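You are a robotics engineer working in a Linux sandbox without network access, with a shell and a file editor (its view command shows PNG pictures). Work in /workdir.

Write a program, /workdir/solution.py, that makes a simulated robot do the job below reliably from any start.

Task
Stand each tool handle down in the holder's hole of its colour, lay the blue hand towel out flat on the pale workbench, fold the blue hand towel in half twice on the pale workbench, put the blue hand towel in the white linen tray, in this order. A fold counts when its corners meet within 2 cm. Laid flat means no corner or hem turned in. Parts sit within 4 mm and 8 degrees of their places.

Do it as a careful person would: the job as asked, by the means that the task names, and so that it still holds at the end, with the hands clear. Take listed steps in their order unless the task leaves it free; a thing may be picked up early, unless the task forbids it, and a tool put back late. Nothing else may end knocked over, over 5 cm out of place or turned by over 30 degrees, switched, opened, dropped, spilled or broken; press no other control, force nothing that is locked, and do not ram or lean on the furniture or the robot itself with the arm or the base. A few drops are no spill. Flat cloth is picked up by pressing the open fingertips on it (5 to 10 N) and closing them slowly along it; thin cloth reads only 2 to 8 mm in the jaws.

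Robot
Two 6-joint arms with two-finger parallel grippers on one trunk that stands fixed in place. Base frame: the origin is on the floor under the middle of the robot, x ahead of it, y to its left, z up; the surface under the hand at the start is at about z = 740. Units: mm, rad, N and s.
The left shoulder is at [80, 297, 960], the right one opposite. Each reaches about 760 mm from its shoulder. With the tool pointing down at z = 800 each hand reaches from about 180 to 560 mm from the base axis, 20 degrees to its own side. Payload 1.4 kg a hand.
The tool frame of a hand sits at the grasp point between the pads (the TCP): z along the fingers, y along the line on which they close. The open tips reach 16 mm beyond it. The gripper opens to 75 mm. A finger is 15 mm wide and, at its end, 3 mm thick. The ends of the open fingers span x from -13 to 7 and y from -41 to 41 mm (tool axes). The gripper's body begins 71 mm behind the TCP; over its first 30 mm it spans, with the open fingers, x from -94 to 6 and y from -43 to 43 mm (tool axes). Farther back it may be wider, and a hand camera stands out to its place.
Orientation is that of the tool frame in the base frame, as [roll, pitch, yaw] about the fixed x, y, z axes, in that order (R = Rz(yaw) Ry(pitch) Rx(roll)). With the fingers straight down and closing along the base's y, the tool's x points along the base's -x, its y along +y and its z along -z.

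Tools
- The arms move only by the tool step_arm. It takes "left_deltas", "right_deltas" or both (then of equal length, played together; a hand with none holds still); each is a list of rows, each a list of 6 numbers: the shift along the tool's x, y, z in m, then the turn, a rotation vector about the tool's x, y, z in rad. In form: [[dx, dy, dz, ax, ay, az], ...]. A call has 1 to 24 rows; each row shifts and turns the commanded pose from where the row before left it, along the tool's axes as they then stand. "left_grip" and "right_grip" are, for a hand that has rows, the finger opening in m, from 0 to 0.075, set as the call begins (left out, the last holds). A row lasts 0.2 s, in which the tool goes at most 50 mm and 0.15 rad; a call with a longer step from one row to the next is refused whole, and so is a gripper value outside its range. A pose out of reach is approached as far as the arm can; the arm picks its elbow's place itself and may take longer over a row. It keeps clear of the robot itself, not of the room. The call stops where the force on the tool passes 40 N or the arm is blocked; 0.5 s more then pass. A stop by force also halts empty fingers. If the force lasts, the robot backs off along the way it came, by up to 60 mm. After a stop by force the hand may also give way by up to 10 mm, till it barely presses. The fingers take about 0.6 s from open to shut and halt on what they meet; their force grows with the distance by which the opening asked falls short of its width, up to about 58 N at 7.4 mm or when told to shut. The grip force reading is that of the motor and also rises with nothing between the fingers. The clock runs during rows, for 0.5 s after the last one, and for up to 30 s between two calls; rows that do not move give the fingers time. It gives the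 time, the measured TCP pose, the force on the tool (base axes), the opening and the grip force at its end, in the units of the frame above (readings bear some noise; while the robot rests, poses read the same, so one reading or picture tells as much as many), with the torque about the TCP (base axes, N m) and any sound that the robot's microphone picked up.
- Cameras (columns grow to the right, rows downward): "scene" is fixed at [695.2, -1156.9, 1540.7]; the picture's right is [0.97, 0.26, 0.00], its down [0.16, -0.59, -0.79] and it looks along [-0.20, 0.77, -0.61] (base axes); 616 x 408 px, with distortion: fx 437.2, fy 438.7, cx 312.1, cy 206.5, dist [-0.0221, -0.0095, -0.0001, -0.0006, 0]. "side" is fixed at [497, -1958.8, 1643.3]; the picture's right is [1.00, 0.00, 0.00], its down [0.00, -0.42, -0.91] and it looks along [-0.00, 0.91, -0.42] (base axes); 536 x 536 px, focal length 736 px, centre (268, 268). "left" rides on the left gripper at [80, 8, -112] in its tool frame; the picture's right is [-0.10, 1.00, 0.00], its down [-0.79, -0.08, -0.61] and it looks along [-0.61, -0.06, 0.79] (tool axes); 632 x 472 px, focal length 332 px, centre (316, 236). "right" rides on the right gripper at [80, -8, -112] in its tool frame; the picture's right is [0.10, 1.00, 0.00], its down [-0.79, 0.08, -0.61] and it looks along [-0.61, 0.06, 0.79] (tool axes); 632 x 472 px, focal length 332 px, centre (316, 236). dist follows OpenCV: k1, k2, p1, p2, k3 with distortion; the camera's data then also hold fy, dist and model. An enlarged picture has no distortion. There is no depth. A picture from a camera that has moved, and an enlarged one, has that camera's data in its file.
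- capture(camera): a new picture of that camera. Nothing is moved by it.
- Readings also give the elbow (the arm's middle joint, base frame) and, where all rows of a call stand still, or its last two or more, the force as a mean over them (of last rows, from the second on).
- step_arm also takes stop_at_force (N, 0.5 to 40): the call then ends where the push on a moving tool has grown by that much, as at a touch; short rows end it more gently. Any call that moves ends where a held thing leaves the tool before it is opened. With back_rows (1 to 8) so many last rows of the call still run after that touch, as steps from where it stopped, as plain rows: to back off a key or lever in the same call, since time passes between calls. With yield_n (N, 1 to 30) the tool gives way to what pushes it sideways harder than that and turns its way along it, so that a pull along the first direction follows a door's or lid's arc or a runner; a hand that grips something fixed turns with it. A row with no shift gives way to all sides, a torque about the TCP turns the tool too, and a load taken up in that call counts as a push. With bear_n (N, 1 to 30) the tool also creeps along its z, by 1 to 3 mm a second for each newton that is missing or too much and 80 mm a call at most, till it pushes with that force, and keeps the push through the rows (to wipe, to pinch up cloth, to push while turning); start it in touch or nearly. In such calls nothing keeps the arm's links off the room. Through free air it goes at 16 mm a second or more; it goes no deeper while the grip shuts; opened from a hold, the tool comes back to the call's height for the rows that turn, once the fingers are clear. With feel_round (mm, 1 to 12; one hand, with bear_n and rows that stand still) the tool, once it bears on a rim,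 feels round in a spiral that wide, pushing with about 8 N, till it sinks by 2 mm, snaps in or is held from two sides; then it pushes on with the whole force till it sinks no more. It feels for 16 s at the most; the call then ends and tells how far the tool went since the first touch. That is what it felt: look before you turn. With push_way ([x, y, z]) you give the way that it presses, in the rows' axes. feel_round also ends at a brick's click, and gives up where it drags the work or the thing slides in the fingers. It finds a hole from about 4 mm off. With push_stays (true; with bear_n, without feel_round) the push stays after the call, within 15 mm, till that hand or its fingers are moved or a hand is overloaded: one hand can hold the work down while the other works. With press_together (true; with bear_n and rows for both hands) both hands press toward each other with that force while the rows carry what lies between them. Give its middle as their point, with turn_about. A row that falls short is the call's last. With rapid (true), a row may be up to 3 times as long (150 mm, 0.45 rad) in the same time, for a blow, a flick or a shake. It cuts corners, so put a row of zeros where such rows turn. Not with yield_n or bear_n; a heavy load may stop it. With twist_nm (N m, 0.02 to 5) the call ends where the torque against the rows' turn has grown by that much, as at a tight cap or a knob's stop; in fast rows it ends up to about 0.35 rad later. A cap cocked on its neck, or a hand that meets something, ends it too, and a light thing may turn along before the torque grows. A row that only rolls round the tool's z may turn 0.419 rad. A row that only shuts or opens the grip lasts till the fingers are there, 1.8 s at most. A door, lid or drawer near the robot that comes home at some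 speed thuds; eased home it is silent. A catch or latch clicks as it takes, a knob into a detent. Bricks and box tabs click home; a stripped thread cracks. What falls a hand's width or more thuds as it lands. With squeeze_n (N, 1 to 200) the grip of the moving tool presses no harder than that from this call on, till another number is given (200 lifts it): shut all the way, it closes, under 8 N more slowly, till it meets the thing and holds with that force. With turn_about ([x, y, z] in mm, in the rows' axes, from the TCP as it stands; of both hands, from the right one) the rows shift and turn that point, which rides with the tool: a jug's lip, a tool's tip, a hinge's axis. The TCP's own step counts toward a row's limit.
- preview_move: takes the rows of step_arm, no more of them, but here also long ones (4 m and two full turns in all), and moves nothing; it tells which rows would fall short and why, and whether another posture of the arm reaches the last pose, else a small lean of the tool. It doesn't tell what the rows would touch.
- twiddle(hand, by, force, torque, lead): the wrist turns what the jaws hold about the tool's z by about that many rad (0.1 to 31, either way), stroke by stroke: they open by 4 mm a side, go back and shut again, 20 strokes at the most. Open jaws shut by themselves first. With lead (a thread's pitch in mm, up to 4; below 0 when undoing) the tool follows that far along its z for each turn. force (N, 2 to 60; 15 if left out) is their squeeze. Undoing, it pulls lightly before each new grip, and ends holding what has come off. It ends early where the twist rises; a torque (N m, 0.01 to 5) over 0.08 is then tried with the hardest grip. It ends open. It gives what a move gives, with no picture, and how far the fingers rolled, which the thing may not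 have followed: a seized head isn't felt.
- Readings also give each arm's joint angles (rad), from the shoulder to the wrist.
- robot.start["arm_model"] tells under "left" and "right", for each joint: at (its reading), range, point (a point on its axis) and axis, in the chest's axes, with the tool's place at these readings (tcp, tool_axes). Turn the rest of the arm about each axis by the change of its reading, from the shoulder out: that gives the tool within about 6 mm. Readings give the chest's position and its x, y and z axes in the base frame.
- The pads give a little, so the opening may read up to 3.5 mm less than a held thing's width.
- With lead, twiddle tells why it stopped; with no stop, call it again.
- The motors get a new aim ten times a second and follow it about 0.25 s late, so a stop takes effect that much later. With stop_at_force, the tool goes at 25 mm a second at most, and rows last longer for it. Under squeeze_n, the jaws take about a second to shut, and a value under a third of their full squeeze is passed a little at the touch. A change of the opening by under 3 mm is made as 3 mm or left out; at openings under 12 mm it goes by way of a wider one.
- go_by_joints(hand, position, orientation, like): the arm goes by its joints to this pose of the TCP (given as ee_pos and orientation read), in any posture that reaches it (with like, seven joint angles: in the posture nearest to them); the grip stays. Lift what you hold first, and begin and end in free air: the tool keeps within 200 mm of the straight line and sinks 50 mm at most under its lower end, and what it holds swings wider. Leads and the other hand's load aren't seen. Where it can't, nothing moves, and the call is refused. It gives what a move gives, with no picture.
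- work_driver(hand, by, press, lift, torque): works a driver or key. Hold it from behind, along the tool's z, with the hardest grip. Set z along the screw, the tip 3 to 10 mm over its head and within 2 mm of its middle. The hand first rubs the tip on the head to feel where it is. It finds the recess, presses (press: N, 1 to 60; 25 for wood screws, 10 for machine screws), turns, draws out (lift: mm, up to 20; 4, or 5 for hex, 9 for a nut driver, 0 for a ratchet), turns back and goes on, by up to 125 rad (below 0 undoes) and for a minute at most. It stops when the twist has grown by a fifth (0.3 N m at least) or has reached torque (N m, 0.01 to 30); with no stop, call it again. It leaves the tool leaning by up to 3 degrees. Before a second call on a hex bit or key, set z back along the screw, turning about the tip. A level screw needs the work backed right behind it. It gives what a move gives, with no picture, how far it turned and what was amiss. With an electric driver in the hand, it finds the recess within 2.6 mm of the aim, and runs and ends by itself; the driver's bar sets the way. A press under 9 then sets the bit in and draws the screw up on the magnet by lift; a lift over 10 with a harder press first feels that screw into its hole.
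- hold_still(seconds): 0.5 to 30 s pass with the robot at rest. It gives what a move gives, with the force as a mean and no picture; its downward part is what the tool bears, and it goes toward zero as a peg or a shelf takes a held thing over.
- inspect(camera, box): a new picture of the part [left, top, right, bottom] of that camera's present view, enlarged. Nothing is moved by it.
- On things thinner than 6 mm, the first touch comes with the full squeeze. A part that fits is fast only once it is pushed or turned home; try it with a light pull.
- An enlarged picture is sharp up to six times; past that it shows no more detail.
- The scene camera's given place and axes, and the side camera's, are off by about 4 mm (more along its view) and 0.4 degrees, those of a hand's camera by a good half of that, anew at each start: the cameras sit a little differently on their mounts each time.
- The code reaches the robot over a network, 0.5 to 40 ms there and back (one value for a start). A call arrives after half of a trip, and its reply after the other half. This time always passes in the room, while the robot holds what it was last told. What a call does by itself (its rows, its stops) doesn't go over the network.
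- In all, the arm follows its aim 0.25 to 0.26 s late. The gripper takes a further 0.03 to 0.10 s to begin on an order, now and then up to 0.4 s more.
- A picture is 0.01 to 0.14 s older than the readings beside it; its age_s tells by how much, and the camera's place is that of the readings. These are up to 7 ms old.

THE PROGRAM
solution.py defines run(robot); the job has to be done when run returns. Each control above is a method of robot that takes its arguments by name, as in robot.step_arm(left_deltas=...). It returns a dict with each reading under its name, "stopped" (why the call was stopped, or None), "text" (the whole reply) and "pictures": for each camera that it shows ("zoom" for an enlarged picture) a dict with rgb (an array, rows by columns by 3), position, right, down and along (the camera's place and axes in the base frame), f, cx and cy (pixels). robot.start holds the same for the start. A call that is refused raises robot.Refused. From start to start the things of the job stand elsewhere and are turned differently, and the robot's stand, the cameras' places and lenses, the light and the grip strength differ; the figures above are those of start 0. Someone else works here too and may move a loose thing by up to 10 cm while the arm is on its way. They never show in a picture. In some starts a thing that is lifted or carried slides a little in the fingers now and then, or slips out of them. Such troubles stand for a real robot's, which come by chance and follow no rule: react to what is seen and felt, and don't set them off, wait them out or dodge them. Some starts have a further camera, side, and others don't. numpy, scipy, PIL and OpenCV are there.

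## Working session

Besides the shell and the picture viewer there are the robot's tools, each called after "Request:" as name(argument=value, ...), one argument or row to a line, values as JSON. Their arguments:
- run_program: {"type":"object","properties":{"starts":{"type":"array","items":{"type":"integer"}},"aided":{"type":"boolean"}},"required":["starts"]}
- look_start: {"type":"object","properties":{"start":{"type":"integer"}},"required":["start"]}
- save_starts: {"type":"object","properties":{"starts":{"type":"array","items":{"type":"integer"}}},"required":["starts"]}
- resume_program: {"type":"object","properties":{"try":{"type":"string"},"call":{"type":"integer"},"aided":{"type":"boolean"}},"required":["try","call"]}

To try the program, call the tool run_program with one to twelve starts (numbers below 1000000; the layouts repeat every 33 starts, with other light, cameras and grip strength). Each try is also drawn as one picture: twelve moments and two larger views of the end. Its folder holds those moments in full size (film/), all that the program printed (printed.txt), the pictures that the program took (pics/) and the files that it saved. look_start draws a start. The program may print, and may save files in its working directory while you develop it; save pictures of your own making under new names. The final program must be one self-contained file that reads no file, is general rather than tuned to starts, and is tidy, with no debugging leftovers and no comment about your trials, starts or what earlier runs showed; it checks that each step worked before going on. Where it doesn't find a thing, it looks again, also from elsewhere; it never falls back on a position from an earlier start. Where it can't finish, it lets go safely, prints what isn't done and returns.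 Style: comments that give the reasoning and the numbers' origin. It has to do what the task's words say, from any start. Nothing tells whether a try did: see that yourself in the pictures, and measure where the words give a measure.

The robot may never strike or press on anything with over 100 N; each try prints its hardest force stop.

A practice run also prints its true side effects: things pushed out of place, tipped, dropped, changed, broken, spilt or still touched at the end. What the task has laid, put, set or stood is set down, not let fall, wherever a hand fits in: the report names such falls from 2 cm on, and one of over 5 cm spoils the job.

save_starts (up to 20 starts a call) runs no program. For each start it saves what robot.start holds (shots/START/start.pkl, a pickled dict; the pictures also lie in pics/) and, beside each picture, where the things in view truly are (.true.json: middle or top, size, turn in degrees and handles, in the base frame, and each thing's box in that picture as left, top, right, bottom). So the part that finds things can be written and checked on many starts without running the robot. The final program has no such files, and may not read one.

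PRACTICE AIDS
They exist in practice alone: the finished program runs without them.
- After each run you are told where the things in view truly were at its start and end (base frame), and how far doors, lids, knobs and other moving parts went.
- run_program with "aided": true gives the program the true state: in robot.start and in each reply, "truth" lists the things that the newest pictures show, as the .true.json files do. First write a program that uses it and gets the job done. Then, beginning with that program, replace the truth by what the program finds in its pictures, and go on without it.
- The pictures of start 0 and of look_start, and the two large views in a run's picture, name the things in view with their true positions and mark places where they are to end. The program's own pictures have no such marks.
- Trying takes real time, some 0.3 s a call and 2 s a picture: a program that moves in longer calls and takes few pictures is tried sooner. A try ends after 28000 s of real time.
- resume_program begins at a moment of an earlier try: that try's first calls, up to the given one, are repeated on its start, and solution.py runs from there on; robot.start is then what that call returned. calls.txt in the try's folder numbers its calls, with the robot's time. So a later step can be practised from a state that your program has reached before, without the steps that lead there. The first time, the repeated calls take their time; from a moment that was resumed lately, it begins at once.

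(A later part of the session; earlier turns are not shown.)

View /tmp/scenes0.png

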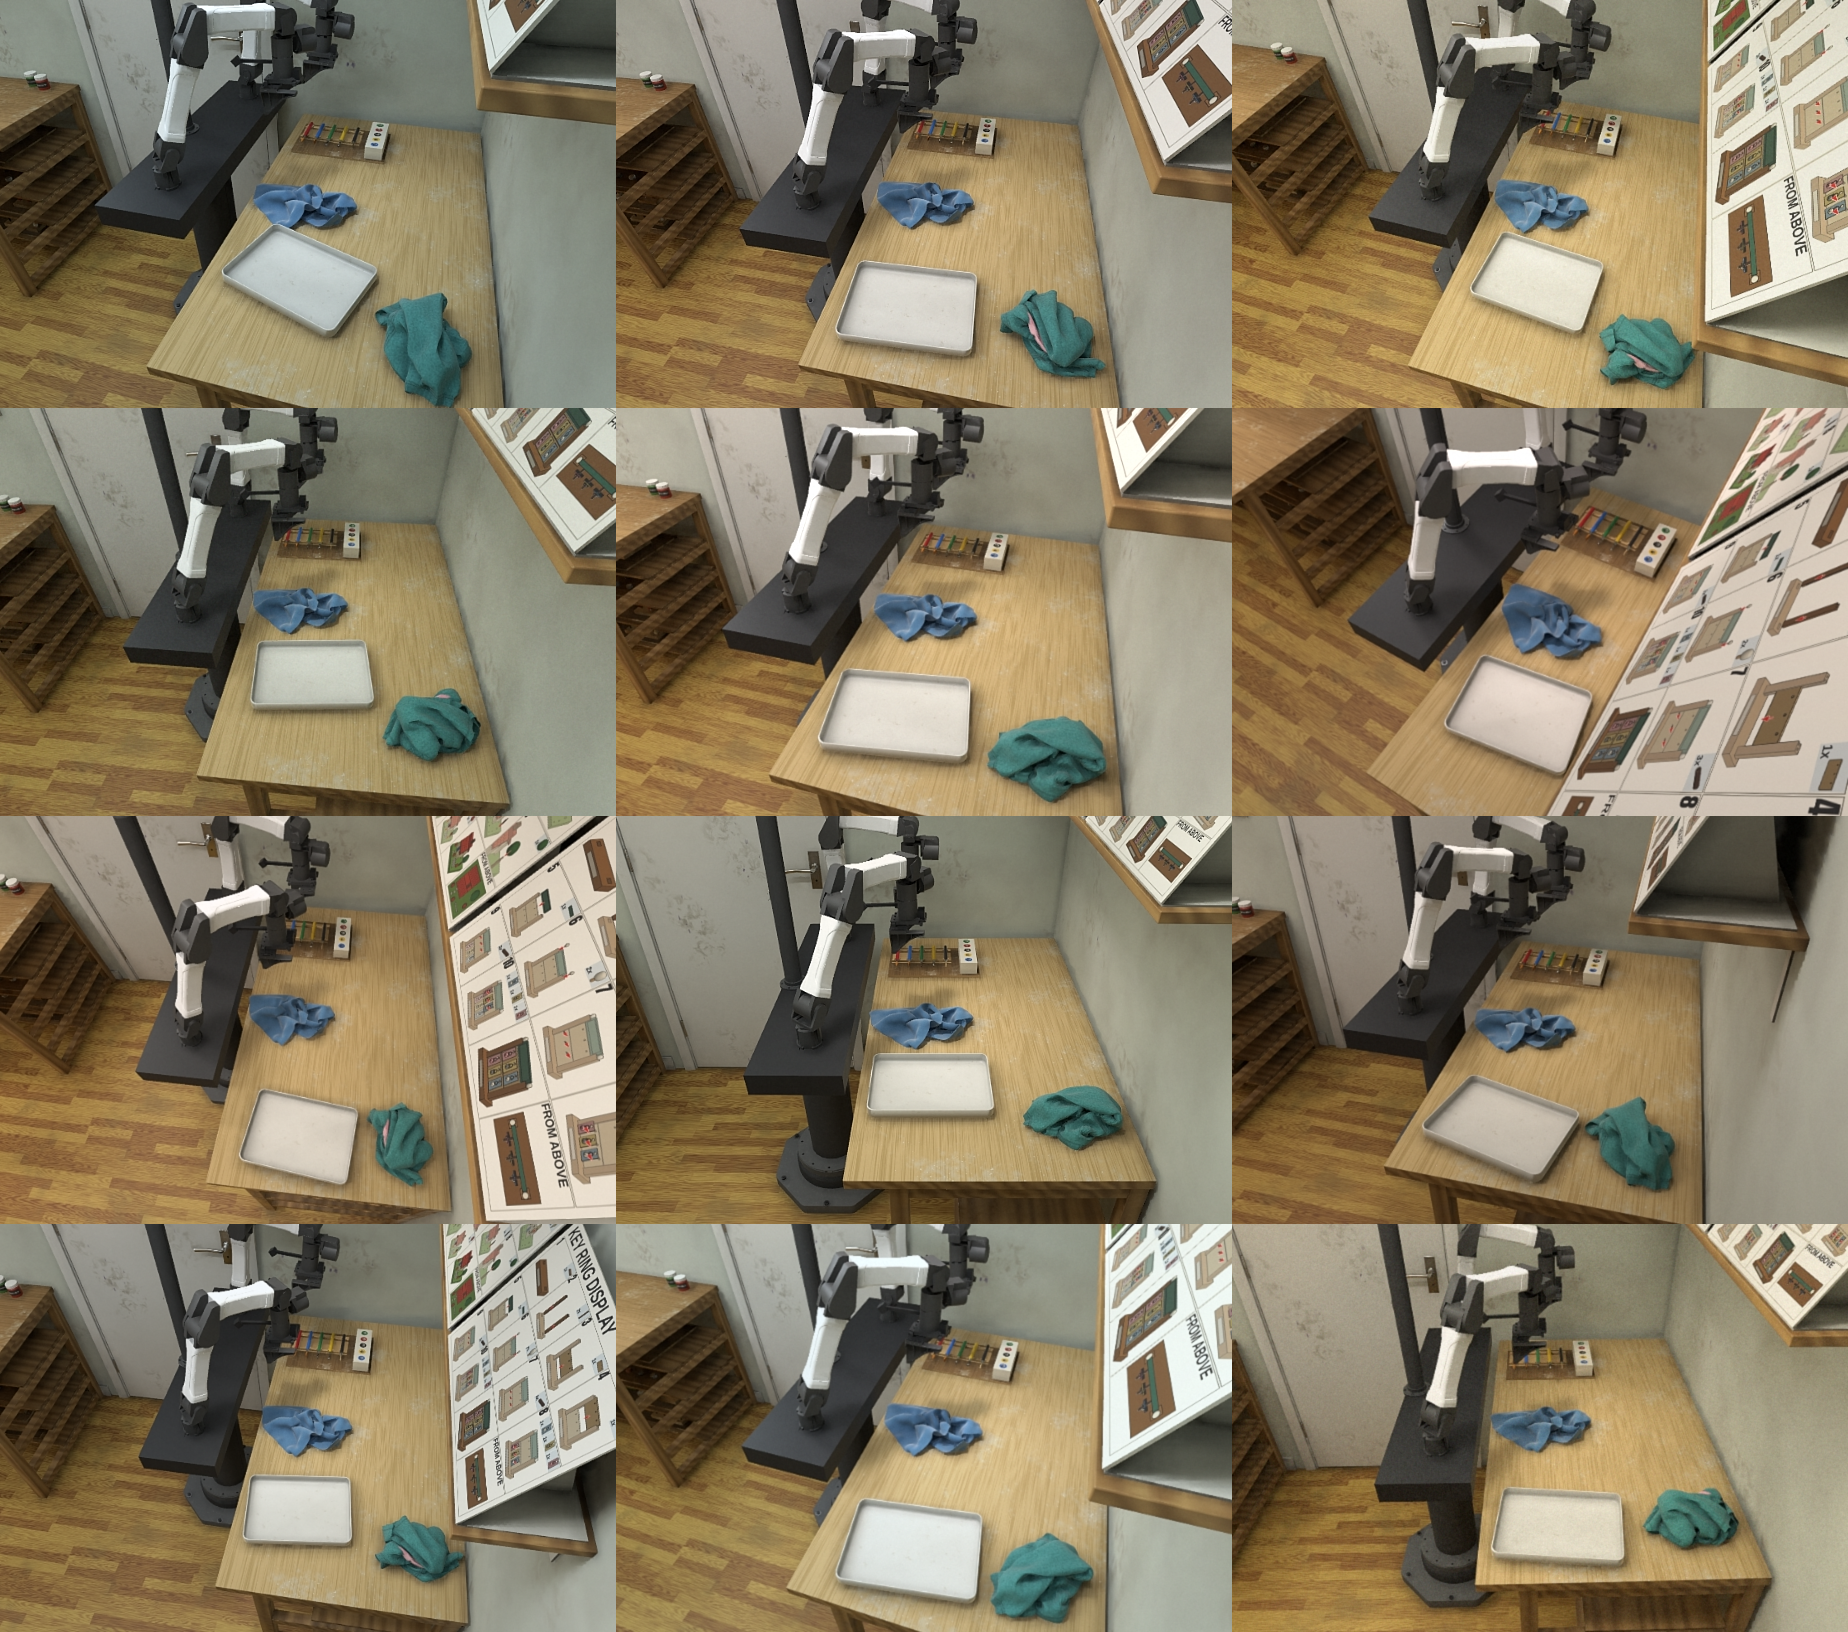

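```bash
cd /workdir; python3 -c "
import pickle, json, numpy as np
for s in range(33):
    d=pickle.load(open(f'shots/{s}/start.pkl','rb'))
    T={}
    for c in d['pictures']:
        for t in json.load(open(f'shots/{s}/pics/000_{c}.true.json'))['things']: T[t['name']]=t
    g=lambda n:T.get(n,{})
    print(s, len(d['pictures']), 'hold',g('clay tool holder').get('centre'),g('clay tool holder').get('yaw'),'red',g('red round brush').get('centre'),'tow',g('blue hand towel').get('centre'),g('blue hand towel').get('lies_open'),'bench',g('pale workbench').get('top'),'tray',g('kit tray').get('top'),g('kit tray').get('yaw'), round(d['pictures']['left']['f']), d['pictures']['left']['rgb'].shape, [n for n in T if n not in ('clay tool holder','red round brush','blue flat brush','green loop tool','yellow ball tool','black paddle tool','blue hand towel','pale workbench','kit tray','tool rest','tool board','door lever','white linen tray')])
"; python3 -c "
from PIL import Image
import numpy as np
im=Image.new('RGB',(632*3,472*3))
for i,s in enumerate([1,5,7,13,17,21,25,29,32]):
    im.paste(Image.open(f'/workdir/shots/{s}/pics/000_left.png'),(632*(i%3),472*(i//3)))
im.save(f'/tmp/lefts.png')
"
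```

```text
0 4 hold [562.0, 240.0, 771.0] -90.0 red [302.0, 245.0, 767.0] tow [421.0, -159.0, 757.0] 0.35 bench [582.0, -150.0, 740.0] tray [469.0, -439.0, 744.0] -109.0 332 (472, 632, 3) []
1 4 hold [512.0, 290.0, 771.0] -90.0 red [252.0, 295.0, 767.0] tow [371.0, -108.0, 757.0] 0.35 bench [532.0, -100.0, 740.0] tray [396.0, -505.0, 744.0] -87.0 332 (472, 632, 3) []
2 4 hold [512.0, 240.0, 771.0] -90.0 red [252.0, 245.0, 767.0] tow [371.0, -159.0, 757.0] 0.35 bench [532.0, -150.0, 740.0] tray [424.0, -437.0, 744.0] -96.0 332 (472, 632, 3) []
3 4 hold [512.0, 290.0, 771.0] -90.0 red [252.0, 295.0, 767.0] tow [371.0, -109.0, 757.0] 0.35 bench [532.0, -100.0, 740.0] tray [418.0, -390.0, 744.0] -84.0 332 (472, 632, 3) []
4 4 hold [512.0, 290.0, 771.0] -90.0 red [252.0, 295.0, 767.0] tow [371.0, -108.0, 757.0] 0.35 bench [532.0, -100.0, 740.0] tray [397.0, -487.0, 744.0] -81.0 332 (472, 632, 3) []
5 4 hold [512.0, 290.0, 771.0] -90.0 red [252.0, 295.0, 767.0] tow [371.0, -108.0, 757.0] 0.35 bench [532.0, -100.0, 740.0] tray [422.0, -388.0, 744.0] -82.0 332 (472, 632, 3) []
6 4 hold [512.0, 290.0, 771.0] -90.0 red [252.0, 295.0, 767.0] tow [371.0, -108.0, 757.0] 0.35 bench [532.0, -100.0, 740.0] tray [437.0, -537.0, 744.0] -97.0 332 (472, 632, 3) []
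7 4 hold [512.0, 340.0, 771.0] -90.0 red [252.0, 345.0, 767.0] tow [371.0, -58.0, 757.0] 0.35 bench [532.0, -50.0, 740.0] tray [376.0, -347.0, 744.0] -90.0 332 (472, 632, 3) []
8 4 hold [512.0, 240.0, 771.0] -90.0 red [252.0, 245.0, 767.0] tow [371.0, -158.0, 757.0] 0.35 bench [532.0, -150.0, 740.0] tray [407.0, -575.0, 744.0] -104.0 332 (472, 632, 3) []
9 4 hold [562.0, 240.0, 771.0] -90.0 red [302.0, 245.0, 767.0] tow [421.0, -159.0, 757.0] 0.35 bench [582.0, -150.0, 740.0] tray [426.0, -484.0, 744.0] -83.0 332 (472, 632, 3) []
10 4 hold [512.0, 290.0, 771.0] -90.0 red [252.0, 295.0, 767.0] tow [371.0, -108.0, 757.0] 0.35 bench [532.0, -100.0, 740.0] tray [428.0, -524.0, 744.0] -82.0 332 (472, 632, 3) []
11 4 hold [512.0, 340.0, 771.0] -90.0 red [252.0, 345.0, 767.0] tow [371.0, -58.0, 757.0] 0.35 bench [532.0, -50.0, 740.0] tray [385.0, -486.0, 744.0] -96.0 332 (472, 632, 3) []
12 4 hold [512.0, 290.0, 771.0] -90.0 red [252.0, 295.0, 767.0] tow [371.0, -108.0, 757.0] 0.35 bench [532.0, -100.0, 740.0] tray [385.0, -413.0, 744.0] -101.0 332 (472, 632, 3) []
13 4 hold [512.0, 290.0, 771.0] -90.0 red [252.0, 295.0, 767.0] tow [371.0, -108.0, 757.0] 0.35 bench [532.0, -100.0, 740.0] tray [446.0, -397.0, 744.0] -97.0 332 (472, 632, 3) []
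14 4 hold [512.0, 290.0, 771.0] -90.0 red [252.0, 295.0, 767.0] tow [371.0, -108.0, 757.0] 0.35 bench [532.0, -100.0, 740.0] tray [398.0, -502.0, 744.0] -112.0 332 (472, 632, 3) []
15 4 hold [562.0, 240.0, 771.0] -90.0 red [302.0, 245.0, 767.0] tow [421.0, -159.0, 757.0] 0.35 bench [582.0, -150.0, 740.0] tray [478.0, -478.0, 744.0] -101.0 332 (472, 632, 3) []
16 4 hold [512.0, 290.0, 771.0] -90.0 red [252.0, 295.0, 767.0] tow [371.0, -108.0, 757.0] 0.35 bench [532.0, -100.0, 740.0] tray [398.0, -540.0, 744.0] -97.0 332 (472, 632, 3) []
17 4 hold [512.0, 290.0, 771.0] -90.0 red [252.0, 295.0, 767.0] tow [371.0, -108.0, 757.0] 0.35 bench [532.0, -100.0, 740.0] tray [396.0, -436.0, 744.0] -109.0 332 (472, 632, 3) []
18 4 hold [512.0, 290.0, 771.0] -90.0 red [252.0, 295.0, 767.0] tow [371.0, -108.0, 757.0] 0.35 bench [532.0, -100.0, 740.0] tray [413.0, -481.0, 744.0] -84.0 332 (472, 632, 3) []
19 4 hold [512.0, 290.0, 771.0] -90.0 red [252.0, 295.0, 767.0] tow [371.0, -108.0, 757.0] 0.35 bench [532.0, -100.0, 740.0] tray [426.0, -477.0, 744.0] -92.0 332 (472, 632, 3) []
20 4 hold [562.0, 240.0, 771.0] -90.0 red [302.0, 245.0, 767.0] tow [421.0, -158.0, 757.0] 0.35 bench [582.0, -150.0, 740.0] tray [438.0, -491.0, 744.0] -106.0 332 (472, 632, 3) []
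21 4 hold [512.0, 290.0, 771.0] -90.0 red [252.0, 295.0, 767.0] tow [371.0, -108.0, 757.0] 0.35 bench [532.0, -100.0, 740.0] tray [397.0, -509.0, 744.0] -73.0 332 (472, 632, 3) []
22 4 hold [512.0, 290.0, 771.0] -90.0 red [252.0, 295.0, 767.0] tow [371.0, -108.0, 757.0] 0.35 bench [532.0, -100.0, 740.0] tray [412.0, -459.0, 744.0] -70.0 332 (472, 632, 3) []
23 4 hold [512.0, 290.0, 771.0] -90.0 red [252.0, 295.0, 767.0] tow [371.0, -108.0, 757.0] 0.35 bench [532.0, -100.0, 740.0] tray [413.0, -474.0, 744.0] -85.0 332 (472, 632, 3) []
24 4 hold [512.0, 240.0, 771.0] -90.0 red [252.0, 245.0, 767.0] tow [371.0, -158.0, 757.0] 0.35 bench [532.0, -150.0, 740.0] tray [400.0, -524.0, 744.0] -95.0 332 (472, 632, 3) []
25 4 hold [512.0, 290.0, 771.0] -90.0 red [252.0, 295.0, 767.0] tow [371.0, -109.0, 757.0] 0.35 bench [532.0, -100.0, 740.0] tray [404.0, -394.0, 744.0] -113.0 332 (472, 632, 3) []
26 4 hold [562.0, 240.0, 771.0] -90.0 red [302.0, 245.0, 767.0] tow [421.0, -159.0, 757.0] 0.35 bench [582.0, -150.0, 740.0] tray [413.0, -515.0, 744.0] -92.0 332 (472, 632, 3) []
27 4 hold [512.0, 290.0, 771.0] -90.0 red [252.0, 295.0, 767.0] tow [371.0, -108.0, 757.0] 0.35 bench [532.0, -100.0, 740.0] tray [391.0, -493.0, 744.0] -100.0 332 (472, 632, 3) []
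28 4 hold [512.0, 340.0, 771.0] -90.0 red [252.0, 345.0, 767.0] tow [371.0, -58.0, 757.0] 0.35 bench [532.0, -50.0, 740.0] tray [429.0, -432.0, 744.0] -89.0 332 (472, 632, 3) []
29 4 hold [512.0, 290.0, 771.0] -90.0 red [252.0, 295.0, 767.0] tow [371.0, -108.0, 757.0] 0.35 bench [532.0, -100.0, 740.0] tray [411.0, -423.0, 744.0] -70.0 332 (472, 632, 3) []
30 4 hold [512.0, 290.0, 771.0] -90.0 red [252.0, 295.0, 767.0] tow [371.0, -108.0, 757.0] 0.35 bench [532.0, -100.0, 740.0] tray [442.0, -454.0, 744.0] -99.0 332 (472, 632, 3) []
31 4 hold [512.0, 290.0, 771.0] -90.0 red [252.0, 295.0, 767.0] tow [371.0, -108.0, 757.0] 0.35 bench [532.0, -100.0, 740.0] tray [426.0, -499.0, 744.0] -80.0 332 (472, 632, 3) []
32 4 hold [512.0, 290.0, 771.0] -90.0 red [252.0, 295.0, 767.0] tow [371.0, -108.0, 757.0] 0.35 bench [532.0, -100.0, 740.0] tray [395.0, -464.0, 744.0] -103.0 332 (472, 632, 3) []
```

View /tmp/lefts.png

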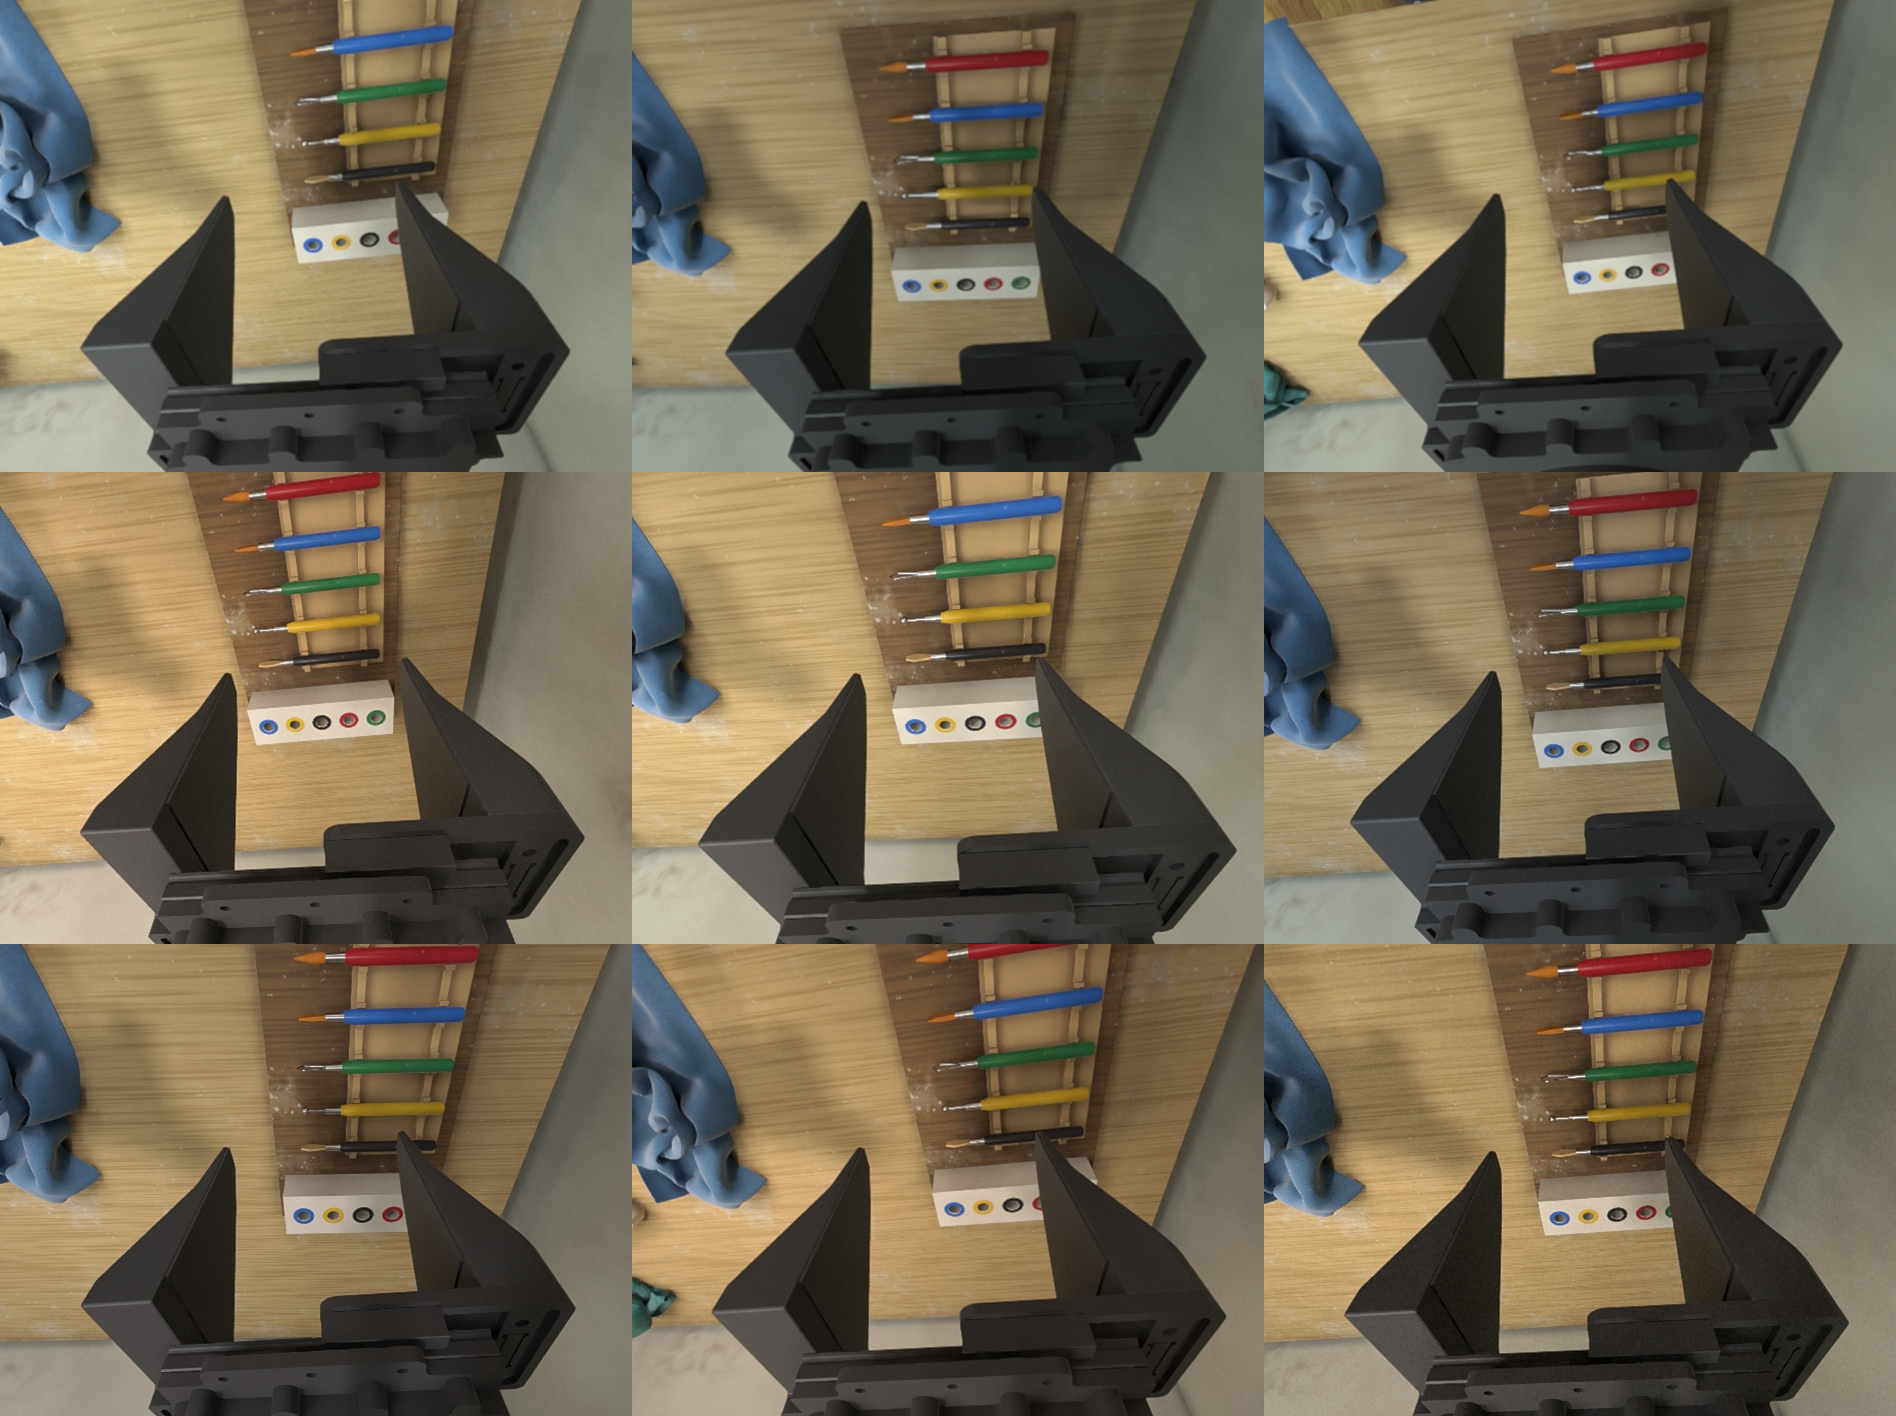

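```bash
cd /workdir; cat > solution.py <<'EOF'
import numpy as np, time, os, sys
def run(robot):
    print(os.getcwd(), sys.version, os.listdir('.'))
    print([m for m in dir(robot) if not m.startswith('_')])
    print(robot.start.keys())
    t=time.time()
    r=robot.inspect(camera='left', box=[230,260,390,350]); print(r['text'], r.keys(), {k:(v if k!='rgb' else v.shape) for k,v in r['pictures']['zoom'].items()}, time.time()-t)
    r=robot.inspect(camera='left', box=[215,80,400,270])
    r=robot.inspect(camera='right', box=[90,0,320,280])
    r=robot.inspect(camera='scene', box=[285,110,400,175]); print(r['text'], {k:(v if k!='rgb' else v.shape) for k,v in r['pictures']['zoom'].items()})
    r=robot.inspect(camera='scene', box=[245,170,365,240])
    t=time.time()
    r=robot.step_arm(left_deltas=[[0,0,0.01,0,0,0]]*5); print(r['text'], r.keys(), list(r['pictures']), time.time()-t)
    t=time.time()
    r=robot.hold_still(seconds=1); print(r['text'], time.time()-t)
    t=time.time()
    r=robot.capture(camera='left'); print(r['text'], r.keys(), time.time()-t)
    print(r.get('truth'))
    r=robot.preview_move(left_deltas=[[0,0,0.5,0,0,0]]); print(r['text'], r.keys())
    r=robot.step_arm(left_deltas=[[0,0,-0.01,0,0,0]]*5, left_grip=0.0); print(r['text'])
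    r=robot.capture(camera='left')
EOF
```

```text
(no output)
```

Request:
run_program(
  starts=[0],
  aided=true,
)

```text
start 0: the program ran to its end; ended at 5 s after 11 calls; force stops 0; side effects: none; picture: runs/003_start0/film.png
truly, at the start (base frame, mm): clay tool holder middle [562.0, 240.0, 771.0], turned -90.0 degrees; red round brush middle [302.0, 245.0, 767.0], turned 135.0 degrees; blue flat brush middle [347.0, 246.0, 767.0], turned 135.0 degrees; green loop tool middle [392.0, 243.0, 767.0], turned 134.0 degrees; yellow ball tool middle [437.0, 245.0, 767.0], turned 139.0 degrees; black paddle tool middle [482.0, 244.0, 767.0], turned 137.0 degrees; blue hand towel middle [421.0, -159.0, 757.0], its own corners [[488.0, -135.0, 741.0], [516.0, -221.0, 789.0], [389.0, -273.0, 741.0], [226.0, -81.0, 734.0]], 35% lying open; pale workbench top [582.0, -150.0, 740.0], turned -90.0 degrees; kit tray top [469.0, -439.0, 744.0], turned -109.0 degrees; tool rest middle [392.0, 274.0, 757.0], turned -90.0 degrees; tool board middle [437.0, 240.0, 744.0], turned -90.0 degrees; door lever middle [-61.0, 521.0, 1021.0], turned to -0.0 degrees (shut 0.0, open 40.0)
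truly, at the end (base frame, mm): clay tool holder middle [562.0, 240.0, 771.0], turned -90.0 degrees; red round brush middle [302.0, 245.0, 767.0], turned 135.0 degrees; blue flat brush middle [347.0, 246.0, 767.0], turned 135.0 degrees; green loop tool middle [392.0, 243.0, 767.0], turned 134.0 degrees; yellow ball tool middle [437.0, 245.0, 767.0], turned 139.0 degrees; black paddle tool middle [482.0, 244.0, 767.0], turned 137.0 degrees; blue hand towel middle [421.0, -159.0, 757.0], its own corners [[488.0, -135.0, 741.0], [516.0, -221.0, 789.0], [389.0, -273.0, 741.0], [226.0, -81.0, 734.0]], 35% lying open; pale workbench top [582.0, -150.0, 740.0], turned -90.0 degrees; kit tray top [469.0, -439.0, 744.0], turned -109.0 degrees; tool rest middle [392.0, 274.0, 757.0], turned -90.0 degrees; tool board middle [437.0, 240.0, 744.0], turned -90.0 degrees; door lever middle [-61.0, 521.0, 1021.0], turned to -0.0 degrees (shut 0.0, open 40.0)
truly, parts that move: door lever turns from 0 (shut) to 40 (open) degrees: -0 at the start, -0 to -0 on the way, -0 at the end
ol holder', 'centre': [562.0, 240.0, 771.0], 'size': [190.0, 60.0, 45.0], 'yaw': -90.0, 'tilt': 0, 'foot_top_z': [749.0, 794.0]}, {'name': 'red round brush', 'centre': [302.0, 245.0, 767.0], 'size': [13.0, 13.0, 150.0], 'yaw': 135.0, 'tilt': 90, 'foot_top_z': [761.0, 774.0]}, {'name': 'blue flat brush', 'centre': [347.0, 246.0, 767.0], 'size': [14.0, 13.0, 148.0], 'yaw': 135.0, 'tilt': 90, 'foot_top_z': [760.0, 774.0]}, {'name': 'green loop tool', 'centre': [392.0, 243.0, 767.0], 'size': [19.0, 13.0, 154.0], 'yaw': 134.0, 'tilt': 90, 'foot_top_z': [758.0, 776.0]}, {'name': 'yellow ball tool', 'centre': [437.0, 245.0, 767.0], 'size': [13.0, 13.0, 150.0], 'yaw': 139.0, 'tilt': 90, 'foot_top_z': [761.0, 774.0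]}, {'name': 'black paddle tool', 'centre': [482.0, 244.0, 767.0], 'size': [13.0, 13.0, 152.0], 'yaw': 137.0, 'tilt': 90, 'foot_top_z': [761.0, 774.0]}, {'name': 'blue hand towel', 'centre': [421.0, -159.0, 757.0], 'corners': [[350.0, -270.0, 742.0], [522.0, -215.0, 777.0], [531.0, -95.0, 742.0], [226.0, -81.0, 734.0]], 'top_z': 802.0, 'own_corners': [[488.0, -135.0, 741.0], [516.0, -221.0, 789.0], [389.0, -273.0, 741.0], [226.0, -81.0, 734.0]], 'lies_open': 0.35}, {'name': 'pale workbench', 'top': [582.0, -150.0, 740.0], 'size': [1190.0, 690.0], 'yaw': -90.0}, {'name': 'kit tray', 'top': [469.0, -439.0, 744.0], 'size': [219.0, 314.0], 'yaw': -109.0}, {'name': 'tool rest', 'centre': [392.0, 274.0, 757.0], 'size': [108.0, 220.0, 17.0], 'yaw': -90.0, 'tilt': 0, 'foot_top_z': [749.0, 766.0]}, {'name': 'tool board', 'centre': [437.0, 240.0, 744.0], 'size': [210.0, 330.0, 9.0], 'yaw': -90.0, 'tilt': 0, 'foot_top_z': [740.0, 749.0]}]
every row is in reach dict_keys(['stopped', 'text', 'every row is in reach', 'truth', 'pictures'])
clock: 4.7
left_ee_pos: [300.8, 254.6, 977.7]
left_orientation: [-3.133, -0.005, -3.142]
left_force: [-0.4, 0.1, -1.3]
left_moment: [-0.02, -0.03, -0.01]
left_opening: 0.0
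left_grip_force: 39.0
left_joint angles: [0.152, 0.065, 0.0, 1.768, 1.312, 1.56, 0.152]
left_elbow: [97.0, 294.1, 1223.0]
right_ee_pos: [269.6, -37.7, 1002.9]
right_orientation: [3.131, -0.002, -3.138]
right_force: [0.9, -0.4, 0.4]
right_moment: [0.03, -0.01, 0.0]
right_opening: 75.0
right_grip_force: 0.1
right_joint angles: [0.799, 0.363, 0.0, 1.302, 1.47, 1.562, 0.794]
right_elbow: [139.0, -217.9, 1206.9]
left joints allow a turn about the tool's z of: [2.269, -1.92]
chest position: [0.1, 0.0, 959.9]
chest axes: [[1.0, 0.0, 0.0], [0.0, 1.0, 0.0], [0.0, 0.0, 1.0]]
```

```bash
cd /workdir; ls -R runs/003_start0; head -c 5000 runs/003_start0/printed.txt; cat runs/003_start0/calls.txt
```

```text
runs/003_start0:
calls.txt
film
film.png
pics
printed.txt
solution.py

runs/003_start0/film:
00_0s.png
01_0s.png
02_0s.png
03_0s.png
04_0s.png
05_0s.png
06_5s.png
07_5s.png
08_5s.png
09_5s.png
10_5s.png
11_5s.png

runs/003_start0/pics:
000_left.json
000_left.png
000_right.json
000_right.png
000_scene.json
000_scene.png
000_side.json
000_side.png
001_zoom.json
001_zoom.png
002_zoom.json
002_zoom.png
003_zoom.json
003_zoom.png
004_zoom.json
004_zoom.png
005_zoom.json
005_zoom.png
008_left.json
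008_left.png
011_left.json
011_left.png
/workdir/runs/003_start0 3.13.15 (main, Aug  5 2026, 12:25:43) [GCC 15.3.0] ['.link', 'solution.py', 'printed.txt', 'pics']
['Refused', 'start']
dict_keys(['stopped', 'text', 'clock', 'left_ee_pos', 'left_orientation', 'left_force', 'left_moment', 'left_opening', 'left_grip_force', 'left_joint angles', 'left_elbow', 'right_ee_pos', 'right_orientation', 'right_force', 'right_moment', 'right_opening', 'right_grip_force', 'right_joint angles', 'right_elbow', 'chest position', 'chest axes', 'truth', 'pictures', 'arm_model'])
3.95 times; it has an f, cx and cy of its own dict_keys(['stopped', 'text', '3.95 times; it has an f, cx and cy of its own', 'truth', 'pictures']) {'position': array([ 221.8,  263.2, 1093.7]), 'right': array([ 0.0985,  0.9951, -0.0113]), 'down': array([ 0.7797, -0.0701,  0.6222]), 'along': array([ 0.6184, -0.0702, -0.7828]), 'f': 1311.9, 'cx': 339.7, 'cy': -36.6, 'age_s': 0.049, 'rgb': (472, 632, 3)} 1.3719921112060547
5.35 times; it has an f, cx and cy of its own {'position': array([  695.2, -1156.9,  1540.7]), 'right': array([0.9669, 0.2552, 0.    ]), 'down': array([ 0.1552, -0.588 , -0.7939]), 'along': array([-0.2026,  0.7676, -0.6081]), 'f': 2338.2, 'cx': 144.8, 'cy': 547.0, 'age_s': 0.127, 'rgb': (411, 616, 3)}
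clock: 1.6
left_ee_pos: [303.3, 254.2, 937.2]
left_orientation: [-3.128, 0.022, 3.14]
left_force: [0.3, 0.7, 1.9]
left_moment: [0.04, 0.01, 0.0]
left_opening: 75.0
left_grip_force: 0.1
left_joint angles: [0.152, 0.065, 0.0, 1.927, 1.127, 1.56, 0.15]
left_elbow: [97.0, 294.1, 1223.0]
right_ee_pos: [269.6, -37.7, 1002.9]
right_orientation: [3.131, -0.002, -3.138]
right_force: [-0.4, 0.0, 0.0]
right_moment: [0.0, 0.01, 0.02]
right_opening: 75.0
right_grip_force: 0.0
right_joint angles: [0.799, 0.363, 0.0, 1.302, 1.47, 1.562, 0.794]
right_elbow: [139.0, -217.9, 1206.9]
left joints allow a turn about the tool's z of: [2.269, -1.92]
chest position: [0.1, 0.0, 959.9]
chest axes: [[1.0, 0.0, 0.0], [0.0, 1.0, 0.0], [0.0, 0.0, 1.0]] dict_keys(['stopped', 'text', 'clock', 'left_ee_pos', 'left_orientation', 'left_force', 'left_moment', 'left_opening', 'left_grip_force', 'left_joint angles', 'left_elbow', 'right_ee_pos', 'right_orientation', 'right_force', 'right_moment', 'right_opening', 'right_grip_force', 'right_joint angles', 'right_elbow', "left joints allow a turn about the tool's z of", 'chest position', 'chest axes', 'truth', 'pictures']) [] 1.7607123851776123
clock: 3.1
left_ee_pos: [303.1, 254.2, 937.1]
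left_orientation: [-3.128, 0.021, 3.14]
left_force: [-0.1, 0.5, 0.8]
left_mean force: [0.14, 0.45, 1.25]
left_moment: [-0.01, 0.05, 0.02]
left_opening: 75.0
left_grip_force: 0.2
left_joint angles: [0.152, 0.065, 0.0, 1.927, 1.127, 1.56, 0.15]
left_elbow: [97.0, 294.1, 1223.0]
right_ee_pos: [269.6, -37.7, 1002.9]
right_orientation: [3.131, -0.002, -3.138]
right_force: [0.5, -0.9, 0.1]
right_mean force: [-0.16, 0.12, 0.31]
right_moment: [-0.01, 0.0, 0.04]
right_opening: 75.0
right_grip_force: 0.0
right_joint angles: [0.799, 0.363, 0.0, 1.302, 1.47, 1.562, 0.794]
right_elbow: [139.0, -217.9, 1206.9]
chest position: [0.1, 0.0, 959.9]
chest axes: [[1.0, 0.0, 0.0], [0.0, 1.0, 0.0], [0.0, 0.0, 1.0]] 1.5209860801696777
taken dict_keys(['stopped', 'text', 'taken', 'truth', 'pictures']) 0.8894412517547607
[{'name': 'clay tool holder', 'centre': [562.0, 240.0, 771.0], 'size': [190.0, 60.0, 45.0], 'yaw': -90.0, 'tilt': 0, 'foot_top_z': [749.0, 794.0]}, {'name': 'red round brush', 'centre': [302.0, 245.0, 767.0], 'size': [13.0, 13.0, 150.0], 'yaw': 135.0, 'tilt': 90, 'foot_top_z': [761.0, 774.0]}, {'name': 'blue flat brush', 'centre': [347.0, 246.0, 767.0], 'size': [14.0, 13.0, 148.0], 'yaw': 135.0, 'tilt': 90, 'foot_top_z': [760.0, 774.0]}, {'name': 'green loop tool', 'centre': [392.0, 243.0, 767.0], 'size': [19.0, 13.0, 154.0], 'yaw': 134.0, 'tilt': 90, 'foot_top_z': [758.0, 776.0]}, {'name': 'yellow ball tool', 'centre': [437.0, 245.0, 767.0], 'size': [13.0, 13.0, 150.0], 'yaw': 139.0, 'tilt': 90, 'foot_top_z': [761.0, 774.0]}, {'name': 'black paddle tool', 'centre': [482.0, 244.0, 767.0], 'size': [13.0, 13.0, 152.0], 'yaw': 137.0, 'tilt': 90, 'foot_top_z': [761.0, 774.0]}, {'name': 'blue hand towel', 'centre': [421.0, -159.0, 757.0], 'corners': [[350.0, -270.0, 742.0], [522.0, -215.0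, 777.0], [531.0, -95.0, 742.0], [226.0, -81.0, 734.0]], 'top_z': 802.0, 'own_corners': [[488.0, -135.0, 741.0], [516.0, -221.0, 789.0], [389.0, -273.0, 741.0], [226.0, -81.0, 734.0]], 'lies_open': 0.35}, {'name': 'pale workbench', 'top': [582.0, -150.0, 740.0], 'size': [1190.0, 690.0], 'yaw': -90.0}, {'name': 'kit tray', 'top': [469.0, -439.0, 744.0], 'size': [219.0, 314.0], 'yaw': -109.0}, {'name': 'tool rest', 'centre': [392.0, 274.0, 757.0], 'size': [108.0, 220.0, 17.0], 'yaw': -90.0, 'tilt': 0, 'foot_top_z': [749.0, 766.0]}, {'name': 'tool board', 'centre': [437.0, 240.0, 744.0], 'size': [210.0, 330.0, 9.0], 'yaw': -90.0, 'tilt': 0, 'foot_top_z': [740.0, 749.0]}]
every row is in reach dict_keys(['stopped', '1 0.0 s inspect
2 0.1 s inspect
3 0.1 s inspect
4 0.1 s inspect
5 0.1 s inspect
6 1.6 s step_arm
7 3.1 s hold_still
8 3.1 s capture
9 3.2 s preview_move
10 4.7 s step_arm
11 4.7 s capture
```

```bash
cd /workdir; cat > mont.py <<'EOF'
#!/usr/bin/env python3
"""mont.py out.png cols file... : montage"""
import sys
from PIL import Image, ImageDraw
out, cols, files = sys.argv[1], int(sys.argv[2]), sys.argv[3:]
ims=[Image.open(f).convert('RGB') for f in files]
w=max(i.width for i in ims); h=max(i.height for i in ims)
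rows=(len(ims)+cols-1)//cols
M=Image.new('RGB',(w*cols,h*rows))
for k,(i,f) in enumerate(zip(ims,files)):
    ImageDraw.Draw(i).text((3,3),f.split('/')[-1],fill=(255,255,0))
    M.paste(i,(w*(k%cols),h*(k//cols)))
if M.width>1900: M=M.resize((1900,int(M.height*1900/M.width)),Image.LANCZOS)
M.save(out)
EOF
chmod +x mont.py; ./mont.py /tmp/m.png 3 runs/003_start0/pics/00[1-5]_zoom.png runs/003_start0/pics/011_left.png
```

```text
(no output)
```

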